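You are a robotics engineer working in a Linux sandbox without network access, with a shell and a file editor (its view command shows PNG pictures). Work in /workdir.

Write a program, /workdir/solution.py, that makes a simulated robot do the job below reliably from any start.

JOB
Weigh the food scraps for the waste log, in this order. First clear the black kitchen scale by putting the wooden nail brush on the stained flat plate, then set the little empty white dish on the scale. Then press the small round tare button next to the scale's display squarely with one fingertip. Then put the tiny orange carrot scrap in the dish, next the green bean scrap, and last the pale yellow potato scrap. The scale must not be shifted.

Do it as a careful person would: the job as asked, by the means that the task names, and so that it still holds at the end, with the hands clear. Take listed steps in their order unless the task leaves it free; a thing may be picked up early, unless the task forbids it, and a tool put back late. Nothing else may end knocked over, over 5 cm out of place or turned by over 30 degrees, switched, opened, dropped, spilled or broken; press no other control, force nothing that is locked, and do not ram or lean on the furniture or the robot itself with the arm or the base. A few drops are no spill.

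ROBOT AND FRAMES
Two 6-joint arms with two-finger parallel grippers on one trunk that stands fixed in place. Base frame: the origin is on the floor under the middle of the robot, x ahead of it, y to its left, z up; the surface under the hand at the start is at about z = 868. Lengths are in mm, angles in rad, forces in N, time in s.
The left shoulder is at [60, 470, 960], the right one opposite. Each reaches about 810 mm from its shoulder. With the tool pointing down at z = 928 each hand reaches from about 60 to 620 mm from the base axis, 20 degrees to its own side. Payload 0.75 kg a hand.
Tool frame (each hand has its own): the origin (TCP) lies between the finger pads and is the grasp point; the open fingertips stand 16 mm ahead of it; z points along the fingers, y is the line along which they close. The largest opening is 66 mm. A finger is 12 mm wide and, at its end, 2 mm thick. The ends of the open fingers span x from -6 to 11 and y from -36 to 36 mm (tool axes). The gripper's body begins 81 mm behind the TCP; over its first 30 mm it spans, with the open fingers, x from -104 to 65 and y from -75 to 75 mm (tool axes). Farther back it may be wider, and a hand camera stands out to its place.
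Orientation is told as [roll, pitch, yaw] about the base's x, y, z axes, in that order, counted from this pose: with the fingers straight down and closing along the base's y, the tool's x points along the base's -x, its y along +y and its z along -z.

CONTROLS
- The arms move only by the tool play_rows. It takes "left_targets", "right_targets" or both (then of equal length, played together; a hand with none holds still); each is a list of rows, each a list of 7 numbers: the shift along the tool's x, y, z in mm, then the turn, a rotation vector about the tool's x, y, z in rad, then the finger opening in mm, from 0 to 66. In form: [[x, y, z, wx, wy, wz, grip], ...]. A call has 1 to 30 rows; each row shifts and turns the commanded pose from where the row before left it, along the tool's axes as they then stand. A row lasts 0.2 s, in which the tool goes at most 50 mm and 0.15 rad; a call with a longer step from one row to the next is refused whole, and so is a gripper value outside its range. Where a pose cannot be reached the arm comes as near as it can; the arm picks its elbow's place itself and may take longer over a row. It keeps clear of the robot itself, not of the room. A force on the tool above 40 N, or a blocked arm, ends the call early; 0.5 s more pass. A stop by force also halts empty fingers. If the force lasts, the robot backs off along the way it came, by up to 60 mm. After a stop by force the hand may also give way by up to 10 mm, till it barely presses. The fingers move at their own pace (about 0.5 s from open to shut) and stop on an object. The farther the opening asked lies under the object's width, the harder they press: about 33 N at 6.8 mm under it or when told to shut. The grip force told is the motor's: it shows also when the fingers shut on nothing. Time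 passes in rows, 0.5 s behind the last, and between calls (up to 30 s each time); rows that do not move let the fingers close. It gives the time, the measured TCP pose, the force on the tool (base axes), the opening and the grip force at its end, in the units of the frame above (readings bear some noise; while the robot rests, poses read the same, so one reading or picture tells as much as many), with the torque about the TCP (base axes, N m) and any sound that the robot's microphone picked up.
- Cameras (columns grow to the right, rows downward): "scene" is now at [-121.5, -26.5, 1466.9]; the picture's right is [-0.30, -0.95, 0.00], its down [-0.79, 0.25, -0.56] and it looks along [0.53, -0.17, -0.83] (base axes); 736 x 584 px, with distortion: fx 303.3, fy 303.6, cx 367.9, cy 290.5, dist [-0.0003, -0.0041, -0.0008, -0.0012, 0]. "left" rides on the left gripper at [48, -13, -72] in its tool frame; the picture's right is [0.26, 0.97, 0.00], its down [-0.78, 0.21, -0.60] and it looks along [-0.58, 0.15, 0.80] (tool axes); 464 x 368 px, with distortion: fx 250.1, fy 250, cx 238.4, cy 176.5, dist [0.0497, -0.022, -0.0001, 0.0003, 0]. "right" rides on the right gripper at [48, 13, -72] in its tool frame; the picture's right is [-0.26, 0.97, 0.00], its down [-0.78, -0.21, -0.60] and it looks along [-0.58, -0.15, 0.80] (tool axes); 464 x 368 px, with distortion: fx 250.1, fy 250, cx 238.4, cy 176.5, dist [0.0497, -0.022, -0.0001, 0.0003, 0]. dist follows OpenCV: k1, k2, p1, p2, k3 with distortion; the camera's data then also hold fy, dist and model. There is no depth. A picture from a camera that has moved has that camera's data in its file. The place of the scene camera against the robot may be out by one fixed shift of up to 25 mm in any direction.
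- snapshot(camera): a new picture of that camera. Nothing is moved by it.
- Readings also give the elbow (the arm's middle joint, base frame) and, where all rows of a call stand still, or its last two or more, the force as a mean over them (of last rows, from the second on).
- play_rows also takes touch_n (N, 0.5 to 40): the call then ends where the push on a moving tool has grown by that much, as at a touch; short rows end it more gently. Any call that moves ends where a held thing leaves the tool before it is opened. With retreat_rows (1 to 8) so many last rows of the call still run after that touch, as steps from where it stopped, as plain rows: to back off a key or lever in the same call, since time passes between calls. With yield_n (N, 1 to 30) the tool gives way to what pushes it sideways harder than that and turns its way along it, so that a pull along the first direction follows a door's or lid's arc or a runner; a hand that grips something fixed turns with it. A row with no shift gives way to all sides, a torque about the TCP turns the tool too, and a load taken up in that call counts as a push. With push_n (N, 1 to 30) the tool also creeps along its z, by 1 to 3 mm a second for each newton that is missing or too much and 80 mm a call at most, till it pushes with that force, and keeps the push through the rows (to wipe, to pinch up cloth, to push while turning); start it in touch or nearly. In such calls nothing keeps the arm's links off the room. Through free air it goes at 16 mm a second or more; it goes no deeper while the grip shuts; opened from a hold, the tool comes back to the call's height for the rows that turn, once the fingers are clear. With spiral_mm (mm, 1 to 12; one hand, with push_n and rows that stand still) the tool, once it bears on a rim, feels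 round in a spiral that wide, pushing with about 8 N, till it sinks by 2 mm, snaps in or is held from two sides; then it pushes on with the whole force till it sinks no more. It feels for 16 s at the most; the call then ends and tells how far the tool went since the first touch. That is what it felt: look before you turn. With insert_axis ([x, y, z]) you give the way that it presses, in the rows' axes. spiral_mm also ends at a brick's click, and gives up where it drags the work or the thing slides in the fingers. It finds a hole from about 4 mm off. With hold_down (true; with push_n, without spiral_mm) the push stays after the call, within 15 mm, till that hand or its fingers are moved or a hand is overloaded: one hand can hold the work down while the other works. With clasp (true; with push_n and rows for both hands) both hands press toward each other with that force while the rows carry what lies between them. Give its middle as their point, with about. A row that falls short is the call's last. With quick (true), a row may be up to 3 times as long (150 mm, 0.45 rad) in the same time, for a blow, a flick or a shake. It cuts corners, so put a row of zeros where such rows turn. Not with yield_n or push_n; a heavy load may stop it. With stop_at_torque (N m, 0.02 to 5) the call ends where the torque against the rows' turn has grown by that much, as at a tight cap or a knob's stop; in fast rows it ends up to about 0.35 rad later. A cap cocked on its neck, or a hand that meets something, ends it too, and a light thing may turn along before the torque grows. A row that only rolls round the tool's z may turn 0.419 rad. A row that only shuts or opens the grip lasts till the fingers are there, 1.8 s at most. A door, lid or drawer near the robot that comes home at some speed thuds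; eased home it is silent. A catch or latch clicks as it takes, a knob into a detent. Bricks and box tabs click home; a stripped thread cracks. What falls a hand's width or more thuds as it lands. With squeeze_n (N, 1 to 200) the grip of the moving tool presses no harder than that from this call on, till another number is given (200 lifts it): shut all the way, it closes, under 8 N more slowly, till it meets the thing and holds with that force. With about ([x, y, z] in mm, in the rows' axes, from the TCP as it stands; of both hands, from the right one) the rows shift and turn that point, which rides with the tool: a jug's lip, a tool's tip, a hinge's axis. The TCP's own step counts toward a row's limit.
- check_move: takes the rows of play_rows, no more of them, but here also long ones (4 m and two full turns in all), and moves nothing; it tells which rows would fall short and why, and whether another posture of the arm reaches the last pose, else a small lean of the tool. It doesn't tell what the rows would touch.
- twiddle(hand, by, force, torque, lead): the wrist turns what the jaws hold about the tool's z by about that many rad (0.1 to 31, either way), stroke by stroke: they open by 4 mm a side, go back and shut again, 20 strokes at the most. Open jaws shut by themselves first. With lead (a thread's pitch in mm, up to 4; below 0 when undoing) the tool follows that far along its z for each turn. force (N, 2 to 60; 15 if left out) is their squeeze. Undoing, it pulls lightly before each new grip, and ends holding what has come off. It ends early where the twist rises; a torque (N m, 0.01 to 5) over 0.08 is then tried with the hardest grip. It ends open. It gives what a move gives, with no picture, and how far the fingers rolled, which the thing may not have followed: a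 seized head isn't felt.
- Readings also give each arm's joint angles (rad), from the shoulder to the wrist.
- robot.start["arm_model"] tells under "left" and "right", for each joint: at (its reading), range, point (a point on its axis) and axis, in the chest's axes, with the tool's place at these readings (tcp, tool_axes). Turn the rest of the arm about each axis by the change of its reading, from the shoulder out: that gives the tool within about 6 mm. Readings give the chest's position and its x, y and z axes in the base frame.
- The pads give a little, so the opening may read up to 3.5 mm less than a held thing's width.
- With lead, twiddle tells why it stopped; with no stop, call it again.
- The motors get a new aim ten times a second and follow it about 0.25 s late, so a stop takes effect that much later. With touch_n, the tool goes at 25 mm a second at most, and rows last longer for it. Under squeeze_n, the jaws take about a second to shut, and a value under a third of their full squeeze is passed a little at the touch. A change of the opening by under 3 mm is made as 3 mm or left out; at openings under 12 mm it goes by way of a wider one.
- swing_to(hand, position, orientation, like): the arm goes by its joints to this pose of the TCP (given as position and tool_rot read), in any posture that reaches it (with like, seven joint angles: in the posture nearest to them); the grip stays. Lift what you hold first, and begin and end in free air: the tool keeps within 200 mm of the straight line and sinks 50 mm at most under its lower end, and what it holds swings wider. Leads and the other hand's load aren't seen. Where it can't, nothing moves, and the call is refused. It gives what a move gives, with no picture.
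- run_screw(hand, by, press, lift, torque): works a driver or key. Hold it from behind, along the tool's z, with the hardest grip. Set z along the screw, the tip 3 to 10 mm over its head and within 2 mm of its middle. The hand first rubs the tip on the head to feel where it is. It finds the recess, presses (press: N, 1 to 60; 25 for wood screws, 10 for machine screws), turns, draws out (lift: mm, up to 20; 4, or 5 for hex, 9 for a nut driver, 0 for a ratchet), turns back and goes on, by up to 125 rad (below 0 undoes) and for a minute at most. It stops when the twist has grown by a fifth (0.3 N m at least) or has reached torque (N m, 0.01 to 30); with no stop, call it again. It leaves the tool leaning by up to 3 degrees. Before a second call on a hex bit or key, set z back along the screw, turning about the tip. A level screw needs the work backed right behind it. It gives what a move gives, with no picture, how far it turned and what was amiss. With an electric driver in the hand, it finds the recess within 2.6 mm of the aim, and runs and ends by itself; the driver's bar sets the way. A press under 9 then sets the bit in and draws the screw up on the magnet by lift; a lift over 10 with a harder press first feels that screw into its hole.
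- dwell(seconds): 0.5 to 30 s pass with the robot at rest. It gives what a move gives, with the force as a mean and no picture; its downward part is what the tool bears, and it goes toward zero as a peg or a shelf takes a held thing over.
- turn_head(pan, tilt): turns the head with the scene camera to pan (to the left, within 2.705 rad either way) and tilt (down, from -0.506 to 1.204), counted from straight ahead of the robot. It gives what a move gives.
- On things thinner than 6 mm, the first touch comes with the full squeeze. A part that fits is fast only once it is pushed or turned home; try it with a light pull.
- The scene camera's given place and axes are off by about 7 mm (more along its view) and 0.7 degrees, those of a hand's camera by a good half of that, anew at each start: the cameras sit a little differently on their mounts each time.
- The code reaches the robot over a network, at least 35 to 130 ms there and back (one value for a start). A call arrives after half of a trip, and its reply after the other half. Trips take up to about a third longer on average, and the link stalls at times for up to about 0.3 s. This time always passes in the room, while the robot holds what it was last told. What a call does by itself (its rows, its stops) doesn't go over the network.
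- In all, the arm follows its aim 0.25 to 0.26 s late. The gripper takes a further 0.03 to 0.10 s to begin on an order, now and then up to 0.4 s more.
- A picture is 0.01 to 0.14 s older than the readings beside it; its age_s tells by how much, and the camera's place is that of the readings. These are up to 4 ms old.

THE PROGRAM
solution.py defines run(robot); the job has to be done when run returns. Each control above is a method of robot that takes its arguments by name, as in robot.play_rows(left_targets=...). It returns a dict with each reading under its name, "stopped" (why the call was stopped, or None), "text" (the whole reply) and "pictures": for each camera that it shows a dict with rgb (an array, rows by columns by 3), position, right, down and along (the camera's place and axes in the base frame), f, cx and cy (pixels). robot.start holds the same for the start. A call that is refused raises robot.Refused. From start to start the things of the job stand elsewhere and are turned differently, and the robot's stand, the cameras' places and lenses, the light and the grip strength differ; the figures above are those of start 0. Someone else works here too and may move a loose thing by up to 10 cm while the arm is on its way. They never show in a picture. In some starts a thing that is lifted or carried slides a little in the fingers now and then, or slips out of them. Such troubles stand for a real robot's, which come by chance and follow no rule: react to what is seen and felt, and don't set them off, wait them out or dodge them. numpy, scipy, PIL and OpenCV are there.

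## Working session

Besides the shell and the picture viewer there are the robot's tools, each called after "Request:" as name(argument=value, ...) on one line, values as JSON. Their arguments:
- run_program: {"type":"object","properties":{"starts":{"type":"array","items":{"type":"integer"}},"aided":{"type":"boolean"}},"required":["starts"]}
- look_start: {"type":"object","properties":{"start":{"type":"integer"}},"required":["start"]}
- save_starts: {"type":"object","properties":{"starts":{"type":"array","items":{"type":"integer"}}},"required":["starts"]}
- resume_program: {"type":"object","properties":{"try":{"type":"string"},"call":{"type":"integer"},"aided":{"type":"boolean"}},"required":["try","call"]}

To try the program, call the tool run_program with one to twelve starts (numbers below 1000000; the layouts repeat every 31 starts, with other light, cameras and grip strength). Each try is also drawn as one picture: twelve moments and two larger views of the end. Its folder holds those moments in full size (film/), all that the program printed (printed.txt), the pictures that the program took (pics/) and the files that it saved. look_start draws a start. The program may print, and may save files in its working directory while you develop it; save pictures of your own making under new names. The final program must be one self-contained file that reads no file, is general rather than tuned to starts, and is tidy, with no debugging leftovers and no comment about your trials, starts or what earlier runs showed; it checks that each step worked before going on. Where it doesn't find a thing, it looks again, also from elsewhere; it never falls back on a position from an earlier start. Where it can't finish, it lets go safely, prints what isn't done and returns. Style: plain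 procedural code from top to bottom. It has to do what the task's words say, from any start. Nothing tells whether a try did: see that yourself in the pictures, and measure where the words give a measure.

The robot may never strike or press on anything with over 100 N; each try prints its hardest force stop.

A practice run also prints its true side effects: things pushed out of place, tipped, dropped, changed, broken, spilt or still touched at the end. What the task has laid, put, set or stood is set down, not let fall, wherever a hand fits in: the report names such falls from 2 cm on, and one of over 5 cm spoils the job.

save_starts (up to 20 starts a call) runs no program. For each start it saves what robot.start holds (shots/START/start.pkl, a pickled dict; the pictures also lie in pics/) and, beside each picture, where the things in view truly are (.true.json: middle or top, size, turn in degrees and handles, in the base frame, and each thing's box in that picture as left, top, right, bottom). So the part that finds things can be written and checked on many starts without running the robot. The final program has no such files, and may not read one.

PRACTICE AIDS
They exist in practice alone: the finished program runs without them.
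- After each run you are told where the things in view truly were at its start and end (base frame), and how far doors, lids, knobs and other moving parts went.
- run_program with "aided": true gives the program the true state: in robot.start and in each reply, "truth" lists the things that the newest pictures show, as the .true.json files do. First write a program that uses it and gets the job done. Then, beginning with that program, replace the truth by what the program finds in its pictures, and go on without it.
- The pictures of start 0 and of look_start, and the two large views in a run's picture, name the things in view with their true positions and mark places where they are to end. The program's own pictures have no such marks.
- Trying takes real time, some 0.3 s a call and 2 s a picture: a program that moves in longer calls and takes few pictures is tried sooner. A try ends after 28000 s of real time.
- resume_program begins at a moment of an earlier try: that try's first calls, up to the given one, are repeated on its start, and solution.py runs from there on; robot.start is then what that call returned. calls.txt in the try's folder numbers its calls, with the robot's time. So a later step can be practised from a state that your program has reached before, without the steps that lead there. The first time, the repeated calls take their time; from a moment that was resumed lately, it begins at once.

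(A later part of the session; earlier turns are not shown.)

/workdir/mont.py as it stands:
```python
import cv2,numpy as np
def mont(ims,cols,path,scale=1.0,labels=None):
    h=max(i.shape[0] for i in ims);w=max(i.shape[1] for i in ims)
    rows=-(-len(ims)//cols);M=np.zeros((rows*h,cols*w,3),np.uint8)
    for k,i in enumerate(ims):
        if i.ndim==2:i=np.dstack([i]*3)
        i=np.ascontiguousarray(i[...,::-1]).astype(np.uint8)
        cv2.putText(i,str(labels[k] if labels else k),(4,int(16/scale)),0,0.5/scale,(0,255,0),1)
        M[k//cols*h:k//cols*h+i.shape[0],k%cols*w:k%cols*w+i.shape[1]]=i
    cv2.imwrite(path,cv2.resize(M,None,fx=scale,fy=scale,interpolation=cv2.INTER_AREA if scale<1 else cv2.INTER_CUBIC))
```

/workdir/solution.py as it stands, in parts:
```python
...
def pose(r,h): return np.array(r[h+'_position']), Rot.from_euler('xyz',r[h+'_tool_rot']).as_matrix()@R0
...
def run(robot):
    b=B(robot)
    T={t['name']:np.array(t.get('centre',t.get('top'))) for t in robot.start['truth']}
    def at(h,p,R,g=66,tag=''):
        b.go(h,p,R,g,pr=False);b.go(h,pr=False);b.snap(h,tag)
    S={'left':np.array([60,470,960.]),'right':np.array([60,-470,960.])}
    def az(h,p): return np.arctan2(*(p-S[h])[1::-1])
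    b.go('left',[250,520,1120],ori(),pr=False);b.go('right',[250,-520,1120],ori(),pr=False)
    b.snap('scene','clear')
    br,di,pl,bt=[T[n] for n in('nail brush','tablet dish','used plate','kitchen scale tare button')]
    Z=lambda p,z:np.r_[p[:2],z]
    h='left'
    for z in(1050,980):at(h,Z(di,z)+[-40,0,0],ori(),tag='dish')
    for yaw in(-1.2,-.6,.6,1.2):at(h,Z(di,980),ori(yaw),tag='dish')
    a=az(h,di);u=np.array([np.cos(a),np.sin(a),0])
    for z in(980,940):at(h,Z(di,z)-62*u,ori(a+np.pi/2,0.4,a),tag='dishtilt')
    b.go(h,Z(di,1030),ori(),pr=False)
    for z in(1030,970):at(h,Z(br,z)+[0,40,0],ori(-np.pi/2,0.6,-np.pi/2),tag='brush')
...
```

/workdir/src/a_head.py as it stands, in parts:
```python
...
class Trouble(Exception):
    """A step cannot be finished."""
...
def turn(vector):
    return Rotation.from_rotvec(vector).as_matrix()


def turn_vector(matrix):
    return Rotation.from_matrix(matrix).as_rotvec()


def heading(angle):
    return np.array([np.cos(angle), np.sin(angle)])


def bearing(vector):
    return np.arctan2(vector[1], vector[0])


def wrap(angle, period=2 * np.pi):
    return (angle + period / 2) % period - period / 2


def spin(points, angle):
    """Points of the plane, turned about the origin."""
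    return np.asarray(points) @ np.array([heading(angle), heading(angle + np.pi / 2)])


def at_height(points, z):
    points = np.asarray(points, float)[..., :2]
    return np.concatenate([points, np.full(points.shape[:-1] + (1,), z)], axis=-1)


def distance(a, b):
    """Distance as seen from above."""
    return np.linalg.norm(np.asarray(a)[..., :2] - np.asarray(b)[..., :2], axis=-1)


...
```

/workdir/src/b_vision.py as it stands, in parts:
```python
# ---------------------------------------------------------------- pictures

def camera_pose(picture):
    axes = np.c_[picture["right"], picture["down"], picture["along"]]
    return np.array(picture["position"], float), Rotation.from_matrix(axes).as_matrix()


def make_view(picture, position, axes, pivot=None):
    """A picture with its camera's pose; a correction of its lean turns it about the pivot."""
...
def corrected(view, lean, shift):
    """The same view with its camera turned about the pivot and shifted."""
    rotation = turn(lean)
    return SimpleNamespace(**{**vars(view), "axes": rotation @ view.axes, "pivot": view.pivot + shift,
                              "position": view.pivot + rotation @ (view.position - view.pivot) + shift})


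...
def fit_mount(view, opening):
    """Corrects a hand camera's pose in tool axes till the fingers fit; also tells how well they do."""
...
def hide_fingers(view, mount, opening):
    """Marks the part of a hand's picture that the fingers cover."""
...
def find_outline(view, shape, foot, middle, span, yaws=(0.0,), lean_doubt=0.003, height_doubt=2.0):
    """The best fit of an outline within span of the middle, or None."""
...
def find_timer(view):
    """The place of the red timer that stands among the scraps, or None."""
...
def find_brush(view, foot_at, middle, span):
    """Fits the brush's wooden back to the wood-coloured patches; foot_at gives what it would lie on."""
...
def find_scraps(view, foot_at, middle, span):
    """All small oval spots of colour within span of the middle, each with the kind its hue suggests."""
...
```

```bash
cd /workdir; cat > src/c_arms.py <<'E'
# ---------------------------------------------------------------- the arms

JOINTS = [0, 1, 3, 4, 5, 6]
# Friction leaves each joint this far behind its command, by the way that it last turned.
LAG_RISING = np.array([3.0, 12.0, 10.0, 2.0, 3.0, 4.0]) / 1000
LAG_FALLING = -np.array([3.0, 22.0, 10.0, 5.0, 5.0, 3.0]) / 1000
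WRIST_BEHIND, WRIST_REACH = 200.0, 582.0
TRAVEL_Z = COUNTER_Z + 150


def tool_axes(yaw, slant=(0.0, 0.0)):
    """Fingers down, turned by yaw, then slanted so that they point along the level vector slant."""
    return turn([slant[1], -slant[0], 0]) @ turn(yaw * UP) @ DOWN


def yaw_and_slant(axes):
    level = axes[:2, 2]
    size = np.linalg.norm(level)
    slant = level * np.arctan2(size, -axes[2, 2]) / max(size, 1e-9)
    return bearing(turn([-slant[1], slant[0], 0]) @ -axes[:, 0]), slant


def read_pose(reply, hand):
    return (np.array(reply[hand + "_position"], float),
            Rotation.from_euler("xyz", reply[hand + "_tool_rot"]).as_matrix() @ DOWN)


def make_arm(robot, hand):
    """An arm's state. Its pose and aim are as the motors read; lean and shift lead to the map."""
    model = robot.start["arm_model"][hand]
    chest = np.array(robot.start["chest position"], float)
    position, axes = read_pose(robot.start, hand)
    camera, camera_axes = camera_pose(robot.start["pictures"][hand])
    mount = (axes.T @ (camera - position), axes.T @ camera_axes)
    arm = SimpleNamespace(robot=robot, hand=hand, model=model, chest=chest, shoulder=chest + model["point"][1],
                          aim=(position, axes), opening=OPEN, told_mount=mount, mount=mount,
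                          lean=np.zeros(3), shift=np.zeros(3))
    take_readings(arm, robot.start)
    return arm


def take_readings(arm, reply):
    arm.pose = read_pose(reply, arm.hand)
    arm.joints = np.array(reply[arm.hand + "_joint angles"], float)[JOINTS]
    arm.width = reply[arm.hand + "_grip_width"]
    arm.push = reply[arm.hand + "_contact_force"][2]


def outward(arm, place):
    """The direction from the arm's shoulder to a place on the map."""
    return bearing(np.asarray(place)[:2] - arm.shift[:2] - arm.shoulder[:2])


def lean_at(arm, position):
    """The tool's lean against its reading; it turns with the arm about the shoulder."""
    return turn(turn(outward(arm, position) * UP) @ arm.lean)


def to_map(arm, position, axes):
    return position + arm.shift, lean_at(arm, position + arm.shift) @ axes


def to_readings(arm, position, axes):
    return position - arm.shift, lean_at(arm, position).T @ axes


def tool_pose(arm):
    return to_map(arm, *arm.pose)


def spare_reach(arm, position, axes):
    """How much farther the wrist could go from the shoulder at this pose; below 0 it is out of reach."""
    position, axes = to_readings(arm, position, axes)
    return WRIST_REACH - np.linalg.norm(position - WRIST_BEHIND * axes[:, 2] - arm.shoulder)


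def within_reach(arm, position, axes):
    """The pose's position, drawn in toward the shoulder as far as the arm needs."""
    position = np.array(position, float)
    for _ in range(80):
        if spare_reach(arm, position, axes) >= 0:
            break
        position[:2] -= 5 * heading(outward(arm, position))
    return position


def pose_of_joints(arm, joints):
    """The tool's pose at these joint angles, and its Jacobian."""
    rotation, offset, hinges = np.eye(3), arm.chest, []
    for index, angle in zip(JOINTS, joints):
        axis, point = np.array(arm.model["axis"][index]), np.array(arm.model["point"][index])
        hinges.append((rotation @ axis, rotation @ point + offset))
        step = turn(axis / np.linalg.norm(axis) * (angle - arm.model["at"][index]))
        rotation, offset = rotation @ step, offset + rotation @ (point - step @ point)
    position = rotation @ arm.model["tcp"] + offset
    jacobian = np.array([np.r_[np.cross(axis, position - point), axis] for axis, point in hinges]).T
    return position, rotation @ Rotation.from_matrix(np.transpose(arm.model["tool_axes"])).as_matrix(), jacobian


def joints_of_pose(arm, position, axes, joints):
    weights = np.array([1, 1, 1, 300, 300, 300])
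    for _ in range(30):
        here, here_axes, jacobian = pose_of_joints(arm, joints)
        miss = weights * np.r_[position - here, turn_vector(axes @ here_axes.T)]
        if np.abs(miss).max() < 0.02:
            break
        jacobian = weights[:, None] * jacobian
        step = np.linalg.solve(jacobian.T @ jacobian + 25 * np.eye(6), jacobian.T @ miss)
        joints = joints + step / max(1, np.abs(step).max() / 0.3)
    return joints


def pose_between(arm, start, end, share):
    """Blends two poses, keeping the wrist's roll on the side where it has room."""
    yaws, slants = zip(*(yaw_and_slant(axes) for _, axes in (start, end)))
    middles = [bearing(position - arm.shoulder) for position, _ in (start, end)]
    yaws = [middle + wrap(yaw - middle) for yaw, middle in zip(yaws, middles)]
    return (start[0] + share * (end[0] - start[0]),
            tool_axes(yaws[0] + share * (yaws[1] - yaws[0]), slants[0] + share * (slants[1] - slants[0])))


def play(arm, poses, **options):
    """Plays one row to each commanded pose; tells whether the arm got through without a stop."""
    for first in range(0, len(poses), 30):
        rows = []
        for position, axes in poses[first:first + 30]:
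            shift, twist = arm.aim[1].T @ (position - arm.aim[0]), turn_vector(arm.aim[1].T @ axes)
            rows.append([float(value) for value in (*shift, *twist, arm.opening)])
            arm.aim = (position, axes)
        reply = arm.robot.play_rows(**{arm.hand + "_targets": rows}, **options)
        take_readings(arm, reply)
        log('play', arm.hand, len(rows), arm.aim[0], arm.pose[0] - arm.aim[0], reply[arm.hand + '_contact_force'], arm.width, reply['stopped'] or '', level=0 if reply['stopped'] or 'short' in reply['text'] or 'sound' in reply['text'] or 'heard' in reply['text'] else 2, extra=reply['text'])  #DBG
        if reply["stopped"]:
            arm.aim = arm.pose
            return False
    return True


def command_for(arm, goal):
    """The commanded pose at which the joints, lagging behind it, come to rest at the goal."""
    now = joints_of_pose(arm, *arm.pose, arm.joints)
    lag = joints_of_pose(arm, *arm.aim, now) - now
    way = np.linalg.norm(goal[0] - arm.pose[0]) + 200 * np.linalg.norm(turn_vector(goal[1] @ arm.pose[1].T))
    if way > 25:
        shares = np.linspace(0, 1 - 20 / way, int(way / 80) + 2)
        for share in shares[1:]:
            now = joints_of_pose(arm, *pose_between(arm, arm.pose, goal, share), now)
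        lag = np.zeros(6)
    joints = joints_of_pose(arm, *goal, now)
    rising, falling = joints - now > 0.001, joints - now < -0.001
    lag = np.where(rising, np.maximum(lag, 0.85 * LAG_RISING), np.where(falling, np.minimum(lag, 0.85 * LAG_FALLING), lag))
    lag = np.clip(lag, 2 * LAG_FALLING - 0.005, 2 * LAG_RISING + 0.005)
    (rest, rest_axes, _), (ahead, ahead_axes, _) = pose_of_joints(arm, joints), pose_of_joints(arm, joints + lag)
    return goal[0] + ahead - rest, ahead_axes @ rest_axes.T @ goal[1]


def move(arm, position, axes=None, pace=40.0, within=None):
    """Eases the tool to a pose on the map, at most pace mm a row, and corrects it to within so many mm."""
    axes = tool_pose(arm)[1] if axes is None else axes
    goal = to_readings(arm, np.asarray(position, float), axes)
    for _ in range(5):
        start, end = arm.aim, command_for(arm, goal)
        sweep = sum(np.linalg.norm(turn_vector(pose_between(arm, start, end, share + 0.25)[1]
                                               @ pose_between(arm, start, end, share)[1].T))
                    for share in (0, 0.25, 0.5, 0.75))
        count = int(1.6 * max(np.linalg.norm(end[0] - start[0]) / pace, sweep / 0.12)) + 2
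        shares = (1 - np.cos(np.linspace(0, np.pi, count + 1)[1:])) / 2
        if not play(arm, [pose_between(arm, start, end, share) for share in shares] + [end]):
            return False
        if within is None or np.linalg.norm(arm.pose[0] - goal[0]) < within:
            break
    log('moved', arm.hand, position, 'err', arm.pose[0] - goal[0], np.degrees(turn_vector(arm.pose[1] @ goal[1].T)), 'tries', _ + 1, level=1)  #DBG
    return True


def rise(arm, z, pace=25.0):
    position, axes = tool_pose(arm)
    return position[2] > z - 3 or move(arm, within_reach(arm, at_height(position, z), axes), axes, pace)


def travel(arm, position, axes, within=None):
    """Takes the empty hand up, across and down to a pose."""
    if distance(tool_pose(arm)[0], position) > 40:
        rise(arm, TRAVEL_Z - 40, 40.0)
        if position[2] < TRAVEL_Z - 40:
            move(arm, within_reach(arm, at_height(position, TRAVEL_Z - 40), axes), axes)
    return move(arm, position, axes, within=within)


def park(arm):
    """Takes the hand out of the scene camera's way, beside its shoulder."""
    home = arm.shoulder + [200, 0.1 * arm.shoulder[1], 160] + arm.shift
    if np.linalg.norm(tool_pose(arm)[0] - home) > 30:
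        rise(arm, TRAVEL_Z, 40.0)
        move(arm, home, tool_axes(0.0), 48.0)


def set_jaws(arm, opening, squeeze=200.0):
    arm.opening = opening
    play(arm, [arm.aim] * 3, squeeze_n=squeeze)


def feel_down(arm, lowest, step=1.5):
    """Sinks in small steps till the tool stalls or the TCP is at lowest; tells whether it met something."""
    heights, pushes = [arm.pose[0][2]], [arm.push]
    while tool_pose(arm)[0][2] > lowest:
        if not play(arm, [(arm.aim[0] - step * UP, arm.aim[1])]):
            return True
        heights.append(arm.pose[0][2])
        pushes.append(arm.push)
        if len(heights) > 2 and heights[-3] - heights[-1] < 0.5 * step:
            log('touch', arm.hand, tool_pose(arm)[0], 'steps', -np.diff(heights), 'push', np.array(pushes))  #DBG
            return True
    log('no touch', arm.hand, tool_pose(arm)[0], 'steps', -np.diff(heights), 'push', np.array(pushes))  #DBG
    return False


def ease_off(arm, by=3.0):
    """Takes back the part of the command that presses on what the tool has met."""
    play(arm, [(arm.aim[0] + by * UP, arm.aim[1])])


def hand_view(arm, lean=None):
    """A new picture from the hand's camera, placed on the map."""
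    picture = arm.robot.snapshot(camera=arm.hand)["pictures"][arm.hand]
    camera, camera_axes = camera_pose(picture)
    axes = camera_axes @ arm.told_mount[1].T
    position, axes = to_map(arm, camera - axes @ arm.told_mount[0], axes)
    view = make_view(picture, position + axes @ arm.mount[0], axes @ arm.mount[1], position)
    hide_fingers(view, arm.mount, arm.width)
    keep(view, arm.hand)  #DBG
    return view


E
cat > src/d_job.py <<'E'
# ---------------------------------------------------------------- the map of the counter

def on_scale(job, offset):
    return job.scale.place + spin(offset, job.scale.yaw)


def foot_at(job, place):
    """The height of what a thing at this place would rest on."""
    if job.dish is not None and distance(place, job.dish.place) < DISH_RADIUS - 3:
        return job.dish.foot + DISH_FLOOR
    if (np.abs(spin(place - job.scale.place, -job.scale.yaw)) < [SCALE_LENGTH / 2, SCALE_WIDTH / 2]).all():
        return SCALE_TOP
    if job.plate is not None and distance(place, job.plate.place) < PLATE_RADIUS:
        return COUNTER_Z + PLATE_FLOOR
    return COUNTER_Z


def scene_view(job):
    picture = job.robot.snapshot(camera="scene")["pictures"]["scene"]
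    view = corrected(make_view(picture, *camera_pose(picture)), np.zeros(3), job.scene_shift)
    keep(view, 'scene')  #DBG
    return view


def map_scale(job):
    """Finds the scale, whose known size also corrects the scene camera's height."""
    for pan, tilt in ((0.0, 0.9), (0.3, 0.8), (-0.3, 0.8), (0.0, 1.1)):
        job.robot.turn_head(pan=pan, tilt=tilt)
        job.scale = find_outline(scene_view(job), SCALE, COUNTER_Z, WORK_MIDDLE, WORK_SPAN,
                                 np.radians(np.arange(-60, 61, 3)), height_doubt=20.0)
        if job.scale is not None:
            job.scene_shift = job.scale.rise * UP
            log('scale', job.scale.place, np.degrees(job.scale.yaw), job.scale.rise, job.scale.quality)  #DBG
            anchor(job)  #DBG
            return
    raise Trouble("the scale was not found")


def look_from(arm, place, height, back, yaw=None):
    """Brings the hand's camera over the counter so that it sees the place ahead of the fingertips."""
    yaw = 0.5 * outward(arm, place) if yaw is None else yaw
    axes = tool_axes(yaw)
    travel(arm, within_reach(arm, at_height(place[:2] - back * heading(yaw), COUNTER_Z + height), axes), axes)
    return hand_view(arm)


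def calibrate_camera(job, arm):
    """Finds how the hand's camera sits on its mount, from the fingers against the bright counter."""
    side = np.sign(arm.shoulder[1])
    best = 0.0
    for ahead, aside, height in ((30, 230, 130), (90, 200, 110), (0, 290, 110), (120, 270, 150)):
        place = job.scale.place + [ahead, side * aside]
        travel(arm, within_reach(arm, at_height(place, COUNTER_Z + height), tool_axes(0.0)), tool_axes(0.0))
        picture = arm.robot.snapshot(camera=arm.hand)["pictures"][arm.hand]
        view, quality = fit_mount(make_view(picture, *arm.told_mount), arm.width)
        log('mount', arm.hand, quality, view.position - arm.told_mount[0], np.degrees(turn_vector(view.axes @ arm.told_mount[1].T)))  #DBG
        if quality > best:
            best, arm.mount = quality, (view.position, view.axes)
        if best > 0.85:
            break
    if best < 0.5:
        raise Trouble(f"the {arm.hand} camera does not show its fingers clearly")


def adopt(arm, fit, shift=(0.0, 0.0)):
    """Takes over the lean and height that an outline's fit has shown for this arm."""
    arm.lean = arm.lean + turn(-outward(arm, tool_pose(arm)[0]) * UP) @ fit.lean
    arm.shift = arm.shift + [shift[0], shift[1], fit.rise]
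    log('adopt', arm.hand, 'q %.2f share %.2f' % (fit.quality, fit.share), 'lean', np.degrees(arm.lean), 'shift', arm.shift, 'vs truth', arm.shift + TRUE['offset'], 'dyaw', np.degrees(fit.yaw))  #DBG


def register(job, arm):
    """Ties the arm to the map by a look at the scale."""
    for height, back, turned in ((190, 75, 0.0), (160, 60, 0.5), (210, 100, -0.5), (170, 40, 1.0)):
        yaw = outward(arm, job.scale.place)
        view = look_from(arm, job.scale.place, height, back, (0.5 + turned) * yaw)
        fit = find_outline(view, SCALE, COUNTER_Z, job.scale.place, 70,
                           job.scale.yaw + np.radians(np.arange(-8, 9, 2)), 0.06, 10.0)
        if fit is not None and fit.share > 0.4:
            adopt(arm, fit, job.scale.place - fit.place)
            return
    raise Trouble(f"the {arm.hand} camera does not find the scale")


def search(job, find, what):
    """Looks for a thing with the scene camera, then with the arms out of the way, then with the hands."""
    found = find(scene_view(job))
    if found is None:
        for arm in job.arms:
            park(arm)
        found = find(scene_view(job))
    if found is not None:
        return found
    for aside in (-220, 220, 0, -400, 400):
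        for ahead in (30, 170):
            place = job.scale.place + [ahead, aside]
            arm = min(job.arms, key=lambda arm: distance(arm.shoulder, place))
            make_room(job, arm)
            found = find(look_from(arm, place, 210, 70))
            if found is not None:
                return found
    raise Trouble(f"the {what} was not found")


def make_room(job, arm):
    for other in job.arms:
        if other is not arm:
            park(other)


def spot_plate(job, view):
    return find_outline(view, PLATE, COUNTER_Z, WORK_MIDDLE, WORK_SPAN, lean_doubt=0.004)


def spot_dish(job, view):
    dish = find_outline(view, DISH, COUNTER_Z, WORK_MIDDLE, WORK_SPAN, lean_doubt=0.004)
    if dish is not None and (np.abs(spin(dish.place - job.scale.place, -job.scale.yaw))
                             < [SCALE_LENGTH / 2, SCALE_WIDTH / 2]).all():
        return find_outline(view, DISH, SCALE_TOP, dish.place, 40, lean_doubt=0.004)
    return dish


def spot_brush(job, view, middle=WORK_MIDDLE, span=WORK_SPAN):
    return find_brush(view, lambda place: foot_at(job, place), middle, span)


def spot_scraps(job, view, middle=WORK_MIDDLE, span=WORK_SPAN):
    """The scraps in a view, leaving out the plate with its stains."""
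    return [scrap for scrap in find_scraps(view, lambda place: foot_at(job, place), middle, span)
            if distance(scrap.place, job.plate.place) > PLATE_RADIUS]


def spot_scrap(job, view, kind, middle=WORK_MIDDLE, span=WORK_SPAN):
    return next((scrap for scrap in spot_scraps(job, view, middle, span) if scrap.kind == kind), None)


# ---------------------------------------------------------------- room for the hand

def hand_points(opening):
    """Points on the fingers, the camera and the underside of the gripper's body, in tool axes."""
    points = []
    for back in np.arange(0, 81, 8.0):
        taper = min(back, 55)
        inner, outer = 0.1 * taper, 2.5 + 0.5 * taper
        front, rear = 9 + (0.2 * back if back < 36 else 19), -2 - 0.36 * taper
        for side in (-1, 1):
            points += [[x, side * (opening / 2 + y), TIP[2] - back]
                       for x in (rear, (rear + front) / 2, front) for y in (inner, (inner + outer) / 2, outer)]
    points += [[x, y, -62] for x in (36, 65) for y in (-25, 0, 25)]
    points += [[x, y, -81] for x in (-40, 0, 40) for y in np.linspace(-75, 75, 7)]
    points += [[x, y, -90] for x in (-104, -70) for y in (-25, 0, 25)]
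    return np.array(points)


def clearance(job, position, axes, opening, posts=(), scale=True):
    """The gap between the hand at a pose and the scale, the timer and posts (place, radius, top)."""
    points = position + hand_points(opening) @ axes.T
    posts = list(posts) + ([] if job.timer is None else [(job.timer, TIMER_RADIUS, COUNTER_Z + TIMER_HEIGHT)])
    beside = [(distance(points, place) - radius, top) for place, radius, top in posts]
    if scale:
        local = np.abs(spin(points[:, :2] - job.scale.place, -job.scale.yaw)) - [SCALE_LENGTH / 2, SCALE_WIDTH / 2]
        beside.append((local.max(axis=1), SCALE_TOP))
    return min((np.maximum(gap, points[:, 2] - top).min() for gap, top in beside), default=100.0)


# ---------------------------------------------------------------- the brush goes on the plate

def brush_grip(brush, yaw, slant, off_middle):
    """The tool's pose on the brush's back, slanted along its length so as to reach the far plate."""
    place = brush.place - off_middle * heading(yaw)
    return at_height(place, brush.foot + BRUSH_HEIGHT - 3), tool_axes(yaw, slant * heading(yaw))


def brush_on_plate(arm, plate, short):
    yaw = outward(arm, plate.place)
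    return SimpleNamespace(place=plate.place - short * heading(yaw), yaw=yaw, foot=COUNTER_Z + PLATE_FLOOR)


def plan_brush(job, brush):
    """The arm and the least slant with which both the brush and the plate are in reach."""
    for slant, off_middle, short in ([(angle, 4, 0) for angle in np.radians([15, 20, 25, 30, 35])]
                                     + [(np.radians(40), 8 + 2 * k, 3 * k) for k in range(6)]
                                     + [(np.radians(44), 20, 15 + 5 * k) for k in range(5)]):
        plans = []
        for arm in job.arms:
            way = outward(arm, brush.place)
            yaw = way + wrap(brush.yaw - way, np.pi)
            goal = brush_on_plate(arm, job.plate, short)
            poses = brush_grip(brush, yaw, slant, off_middle), brush_grip(goal, goal.yaw, slant, off_middle)
            spare = min(spare_reach(arm, position + 30 * UP, axes) for position, axes in poses)
            plans.append(SimpleNamespace(arm=arm, yaw=yaw, slant=slant, off_middle=off_middle, spare=spare))
        plan = max(plans, key=lambda plan: plan.spare)
        if plan.spare > 0:
            return plan
    raise Trouble("the brush or the plate is out of reach")


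def holds_brush(arm):
    return BRUSH_WIDTH - 8 < arm.width < BRUSH_WIDTH + 6


def take_brush(job, plan, brush):
    arm = plan.arm
    set_jaws(arm, OPEN)
    position, axes = brush_grip(brush, plan.yaw, plan.slant, plan.off_middle)
    travel(arm, position - 85 * axes[:, 2], axes)
    for back in (45, 0):
        seen = spot_brush(job, hand_view(arm), brush.place, 60)
        log('brush seen', seen and (err('nail brush', seen.place), np.degrees(seen.yaw), seen.miss))  #DBG
        if seen is None or distance(seen.place, brush.place) > 30 or abs(wrap(seen.yaw - plan.yaw, np.pi)) > 0.35:
            return False
        brush = seen
        position, axes = brush_grip(brush, plan.yaw + wrap(brush.yaw - plan.yaw, np.pi), plan.slant, plan.off_middle)
        if not move(arm, position - back * axes[:, 2], axes, 15.0, within=2.5):
            return False
    hand_view(arm)  #DBG
    set_jaws(arm, 0.0, 25.0)
    log('brush grip', arm.width)  #DBG
    plan.grip_height = tool_pose(arm)[0][2] - brush.foot
    return holds_brush(arm)


def put_brush(job, plan):
    arm = plan.arm
    carry_z = SCALE_TOP + 24 + plan.grip_height
    if not (rise(arm, carry_z, 12.0) and holds_brush(arm)):
        return
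    hand_view(arm); scene_view(job)  #DBG
    goal = brush_on_plate(arm, job.plate, 0)
    position, axes = brush_grip(goal, goal.yaw, plan.slant, plan.off_middle)
    position = within_reach(arm, at_height(position, carry_z), axes)
    if not (move(arm, position, axes, 20.0, within=4.0) and holds_brush(arm)):
        return
    hand_view(arm); scene_view(job)  #DBG
    rest_z = goal.foot + plan.grip_height
    if move(arm, at_height(position, rest_z + 14), axes, 8.0):
        if feel_down(arm, rest_z - 14, 2.0):
            ease_off(arm)
    hand_view(arm)  #DBG


def let_go(arm, opening, back=60.0):
    """Opens the jaws and draws the fingers straight back."""
    set_jaws(arm, opening)
    position, axes = tool_pose(arm)
    move(arm, position - back * axes[:, 2] + 5 * UP, axes, 15.0)


def clear_scale(job):
    for _ in range(7):
        job.plate = search(job, lambda view: spot_plate(job, view), "plate")
        brush = search(job, lambda view: spot_brush(job, view), "brush")
        log('plate', err('used plate', job.plate.place), 'brush', err('nail brush', brush.place))  #DBG
        if distance(brush.place, job.plate.place) < 45:
            return
        plan = plan_brush(job, brush)
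        log('brush plan', plan.arm.hand, np.degrees([plan.yaw, plan.slant]), plan.off_middle, plan.spare)  #DBG
        make_room(job, plan.arm)
        if take_brush(job, plan, brush):
            put_brush(job, plan)
        let_go(plan.arm, OPEN)
        park(plan.arm)
    raise Trouble("the brush does not stay on the plate")


# ---------------------------------------------------------------- the dish goes on the scale

DISH_WALL_SLANT = np.radians(25)
DISH_JAWS = 34.0


def dish_grip(place, foot, way, hand_side):
    """The tool's pose astride the dish's wall, pointing down the wall and along the direction way."""
    axes = tool_axes(way + hand_side * np.pi / 2, DISH_WALL_SLANT * heading(way))
    rim = at_height(place - (DISH_RADIUS - 1.5) * heading(way), foot + DISH_HEIGHT)
    return rim - axes @ [TIP[0], 0, 0], axes


def plan_dish(job, dish):
    """The arm, and the side of the rim, with the most reach and room to spare."""
    pan = on_scale(job, PAN_PLACE)
    plans = []
    for arm in job.arms:
        side = np.sign(arm.shoulder[1])
        position, axes = dish_grip(pan, SCALE_TOP, outward(arm, pan), side)
        spare = spare_reach(arm, position + 20 * UP, axes)
        for swing in np.radians([0, 20, -20, 40, -40, 60, -60]):
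            way = outward(arm, dish.place) + swing
            position, axes = dish_grip(dish.place, dish.foot, way, side)
            room = clearance(job, position, axes, DISH_JAWS, [(job.plate.place, PLATE_RADIUS, COUNTER_Z + PLATE_HEIGHT)])
            reach = min(spare, spare_reach(arm, position + 45 * UP, axes))
            plans.append(SimpleNamespace(arm=arm, way=way, side=side, reach=reach,
                                         merit=min(reach, 30) + 3 * min(room, 12) - 5 * abs(swing) + 0.02 * reach))
    plan = max(plans, key=lambda plan: plan.merit)
    if plan.reach < -20:
        raise Trouble("the dish or the scale is out of reach")
    return plan


def holds_dish(arm):
    return 0.7 < arm.width < 14


def take_dish(job, plan, dish):
    arm = plan.arm
    set_jaws(arm, DISH_JAWS)
    position, axes = dish_grip(dish.place, dish.foot, plan.way, plan.side)
    travel(arm, position - 85 * axes[:, 2], axes)
    for back in (40, 0):
        seen = find_outline(hand_view(arm), DISH, dish.foot, dish.place, 50, lean_doubt=0.04, height_doubt=8.0)
        log('dish seen', seen and (err('tablet dish', seen.place), seen.share))  #DBG
        if seen is None or distance(seen.place, dish.place) > 30:
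            return False
        dish = seen
        adopt(arm, dish)
        position, axes = dish_grip(dish.place, dish.foot, plan.way, plan.side)
        if not move(arm, position - back * axes[:, 2], axes, 12.0, within=1.5):
            return False
    hand_view(arm)  #DBG
    set_jaws(arm, 0.0, 200.0)
    log('dish grip', arm.width)  #DBG
    position, axes = tool_pose(arm)
    plan.hold = (position - at_height(dish.place, dish.foot), axes)
    return holds_dish(arm)


def dish_hold(plan):
    """Looks at the held dish and notes the tool's pose against it, as it would be with the dish level."""
    position, axes = tool_pose(plan.arm)
    swing = turn(wrap(yaw_and_slant(axes)[0] - yaw_and_slant(plan.hold[1])[0]) * UP)
    middle = position - swing @ plan.hold[0]
    view = corrected(hand_view(plan.arm), turn_vector(swing @ plan.hold[1] @ axes.T), np.zeros(3))
    seen = find_outline(view, DISH, middle[2], middle[:2], 20, lean_doubt=0.12, height_doubt=6.0)
    log('dish held', seen and (seen.place - middle[:2], np.degrees(seen.lean), seen.rise, seen.share, seen.quality), plan.arm.width, TRUE['now'].get('tablet dish'))  #DBG
    if seen is not None:
        plan.hold = (seen.view.pivot - at_height(seen.place, seen.foot), turn(seen.lean) @ swing @ plan.hold[1])
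    return seen is not None


def dish_pose(plan, place, foot):
    """The tool's pose that has the held dish level at this place and height."""
    swing = turn(wrap(outward(plan.arm, place) - bearing(-plan.hold[0])) * UP)
    return at_height(place, foot) + swing @ plan.hold[0], swing @ plan.hold[1]


def put_dish(job, plan):
    arm = plan.arm
    pan = on_scale(job, PAN_PLACE)
    if not (rise(arm, SCALE_TOP + 22 + plan.hold[0][2], 10.0) and holds_dish(arm)):
        return
    dish_hold(plan)
    if not (move(arm, *dish_pose(plan, pan, SCALE_TOP + 22), 18.0, within=3.0) and holds_dish(arm)):
        return
    dish_hold(plan)
    scene_view(job)  #DBG
    if move(arm, *dish_pose(plan, pan, SCALE_TOP + 10), 8.0):
        if feel_down(arm, SCALE_TOP + plan.hold[0][2] - 8):
            ease_off(arm)
    dish_hold(plan)  #DBG


def set_dish(job):
    for _ in range(7):
        job.dish = search(job, lambda view: spot_dish(job, view), "dish")
        log('dish', err('tablet dish', job.dish.place), job.dish.foot)  #DBG
        if distance(job.dish.place, on_scale(job, PAN_PLACE)) < 22:
            return
        plan = plan_dish(job, job.dish)
        log('dish plan', plan.arm.hand, np.degrees(plan.way), plan.reach)  #DBG
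        make_room(job, plan.arm)
        if take_dish(job, plan, job.dish):
            put_dish(job, plan)
        let_go(plan.arm, 22.0, 50.0)
        park(plan.arm)
    raise Trouble("the dish does not stay on the scale")


E
cat > src/e_rest.py <<'E'
def run(robot):
    job = SimpleNamespace(robot=robot, arms=[make_arm(robot, hand) for hand in ("left", "right")],
                          scene_shift=np.zeros(3), scale=None, plate=None, dish=None, timer=None)
    for arm in job.arms:
        park(arm)
    map_scale(job)
    job.timer = find_timer(scene_view(job))
    for arm in job.arms:
        calibrate_camera(job, arm)
        register(job, arm)
        park(arm)
    clear_scale(job)
    set_dish(job)
E
cat > src/z_debug.py <<'E'


import pickle as _pickle, sys as _sys
np.set_printoptions(precision=1, suppress=True, linewidth=250)
TRUE = {'offset': np.zeros(3), 'now': {}, 'n': 0, 't': 0}
KEPT = []
def _fmt(a):
    if isinstance(a, (float, np.floating)): return '%.2f' % a
    if isinstance(a, tuple): return '(' + ' '.join(_fmt(x) for x in a) + ')'
    if isinstance(a, dict): return '%s tilt %s z %s' % (a.get('centre'), a.get('tilt'), a.get('foot_top_z'))
    return str(a)
def log(*a, level=0, extra=''):
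    extra = ' '.join(l for l in extra.split('\n') if not l.startswith(('t:', 'left_', 'right_', 'chest', 'head pan', 'right joints', 'left joints', 'truth', 'stopped in', 'stops so')))
    with open('log.txt', 'a') as f: f.write('%d #%d %.0fs ' % (level, TRUE['n'], TRUE['t']) + ' '.join(_fmt(x) for x in a) + ' ' + extra + '\n')
def keep(view, cam):
    fn = _sys._getframe(2).f_code.co_name
    if fn == 'look_from': fn = _sys._getframe(3).f_code.co_name
    d = {k: v for k, v in vars(view).items() if k != 'gray'}
    d.update(rgb=view.rgb.astype(np.uint8), free=view.free.astype(np.uint8), cam=cam, fn=fn, n=TRUE['n'], truth=dict(TRUE['now']), offset=TRUE['offset'].copy())
    KEPT.append(d); log('pic', len(KEPT) - 1, cam, fn, level=1)
def anchor(job):
    if 'kitchen scale' in TRUE['now']: TRUE['offset'][:2] = np.array(TRUE['now']['kitchen scale']['centre'][:2]) - job.scale.place
def err(name, place):
    t = TRUE['now'].get(name)
    return place if t is None else 'e' + str(place + TRUE['offset'][:2] - t['centre'][:2])
class _Proxy:
    def __init__(s, robot): s._r = robot; s.start = robot.start; s.Refused = robot.Refused; s._see(robot.start)
    def _see(s, r):
        for t in r.get('truth', []): TRUE['now'][t['name']] = t
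        TRUE['t'] = r.get('t', TRUE['t'])
    def __getattr__(s, name):
        def call(**kw):
            r = getattr(s._r, name)(**kw); TRUE['n'] += 1; s._see(r); return r
        return call
_run = run
def run(robot):
    try: _run(_Proxy(robot))
    except Exception:
        import traceback; log('CRASH', traceback.format_exc()); print(traceback.format_exc()[-600:])
    finally: _pickle.dump(KEPT, open('kept.pkl', 'wb'))
E
cat > build.py <<'E'
import sys,glob
s=''.join(open(f).read() for f in sorted(glob.glob('src/[a-y]_*.py')))
if 'final' in sys.argv: s=''.join(l for l in s.splitlines(True) if not l.rstrip().endswith('#DBG'))
else: s+=open('src/z_debug.py').read()
compile(s,'solution.py','exec');open('solution.py','w').write(s)
E
cat > show.py <<'E'
import sys,pickle,glob,numpy as np
from mont import mont
run=glob.glob(f'runs/*{sys.argv[1]}')[-1];K=pickle.load(open(run+'/kept.pkl','rb'))
sel=eval('list('+sys.argv[2]+')') if len(sys.argv)>2 else range(len(K));sc=float(sys.argv[3]) if len(sys.argv)>3 else .6
ims=[];lab=[]
for i in sel:
    if i>=len(K):continue
    k=K[i];im=k['rgb'].copy()
    if k['cam']=='scene': im=im[70:438,136:600]
    else:
        import cv2
        e=cv2.morphologyEx(k['free'],cv2.MORPH_GRADIENT,np.ones((2,2)));im[e>0]=(0,120,255)
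    ims.append(im);lab.append(f"{i} {k['fn']}")
mont(ims,max(1,min(len(ims),int(1900/464/sc))),'v/a.png',sc,lab)
E
python3 build.py
```

```text
(no output)
```

Request:
run_program(starts=[3], aided=true)

```text
start 3: the program ran to its end; ended at 141 s after 94 calls; force stops 0; side effects: none; picture: runs/007_start3/film.png
truly, at the start (base frame, mm): nail brush middle [348.0, 39.0, 903.0], turned -90.0 degrees; used plate middle [647.0, 54.0, 878.0], turned 19.0 degrees; tablet dish middle [346.0, 227.0, 883.0], turned 107.0 degrees; kitchen scale pan top [348.0, 39.0, 886.0], turned -90.0 degrees; kitchen scale tare button middle [244.0, -16.0, 887.0], slid to -0.0 (shut 0.0, open 2.0); carrot scrap middle [402.0, -182.0, 871.0], turned -167.0 degrees; bean scrap middle [315.0, -96.0, 871.0], turned -33.0 degrees; potato scrap middle [378.0, -250.0, 871.0], turned 54.0 degrees; kitchen scale middle [330.0, 39.0, 877.0], turned -90.0 degrees; dial middle [290.0, -241.0, 916.0], turned to 0.0 degrees (shut 0.0, open 355.0); kitchen timer middle [290.0, -241.0, 885.0], turned -90.0 degrees; top bench drawer unit drawer middle [468.0, 300.0, 744.0], slid to 0.0 (shut 0.0, open 475.0)
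truly, at the end (base frame, mm): nail brush middle [640.0, 68.0, 891.0], turned -35.0 degrees; used plate middle [647.0, 54.0, 878.0], turned 19.0 degrees; tablet dish middle [354.0, 39.0, 901.0], turned 95.0 degrees; kitchen scale pan top [348.0, 39.0, 886.0], turned -90.0 degrees; kitchen scale tare button middle [244.0, -16.0, 887.0], slid to -0.0 (shut 0.0, open 2.0); carrot scrap middle [402.0, -182.0, 871.0], turned -167.0 degrees; bean scrap middle [315.0, -96.0, 871.0], turned -33.0 degrees; potato scrap middle [378.0, -250.0, 871.0], turned 54.0 degrees; kitchen scale middle [330.0, 39.0, 877.0], turned -90.0 degrees; dial middle [290.0, -241.0, 916.0], turned to 0.0 degrees (shut 0.0, open 355.0); kitchen timer middle [290.0, -241.0, 885.0], turned -90.0 degrees
truly, parts that move: kitchen scale tare button slides from 0 (shut) to 2 (open) mm: -0 at the start, -0 to -0 on the way, -0 at the end; dial turns from 0 (shut) to 355 (open) degrees: 0 at the start, 0 to 0 on the way, 0 at the end; top bench drawer unit drawer slides from 0 (shut) to 475 (open) mm: 0 at the start, 0 to 0 on the way, 0 at the end; second bench drawer unit drawer slides from 0 (shut) to 475 (open) mm: 0 at the start, 0 to 0 on the way, 0 at the end; red stop button slides from 0 (shut) to 4 (open) mm: -0 at the start, -0 to -0 on the way, -0 at the end; green wash button slides from 0 (shut) to 4 (open) mm: -0 at the start, -0 to -0 on the way, -0 at the end
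```

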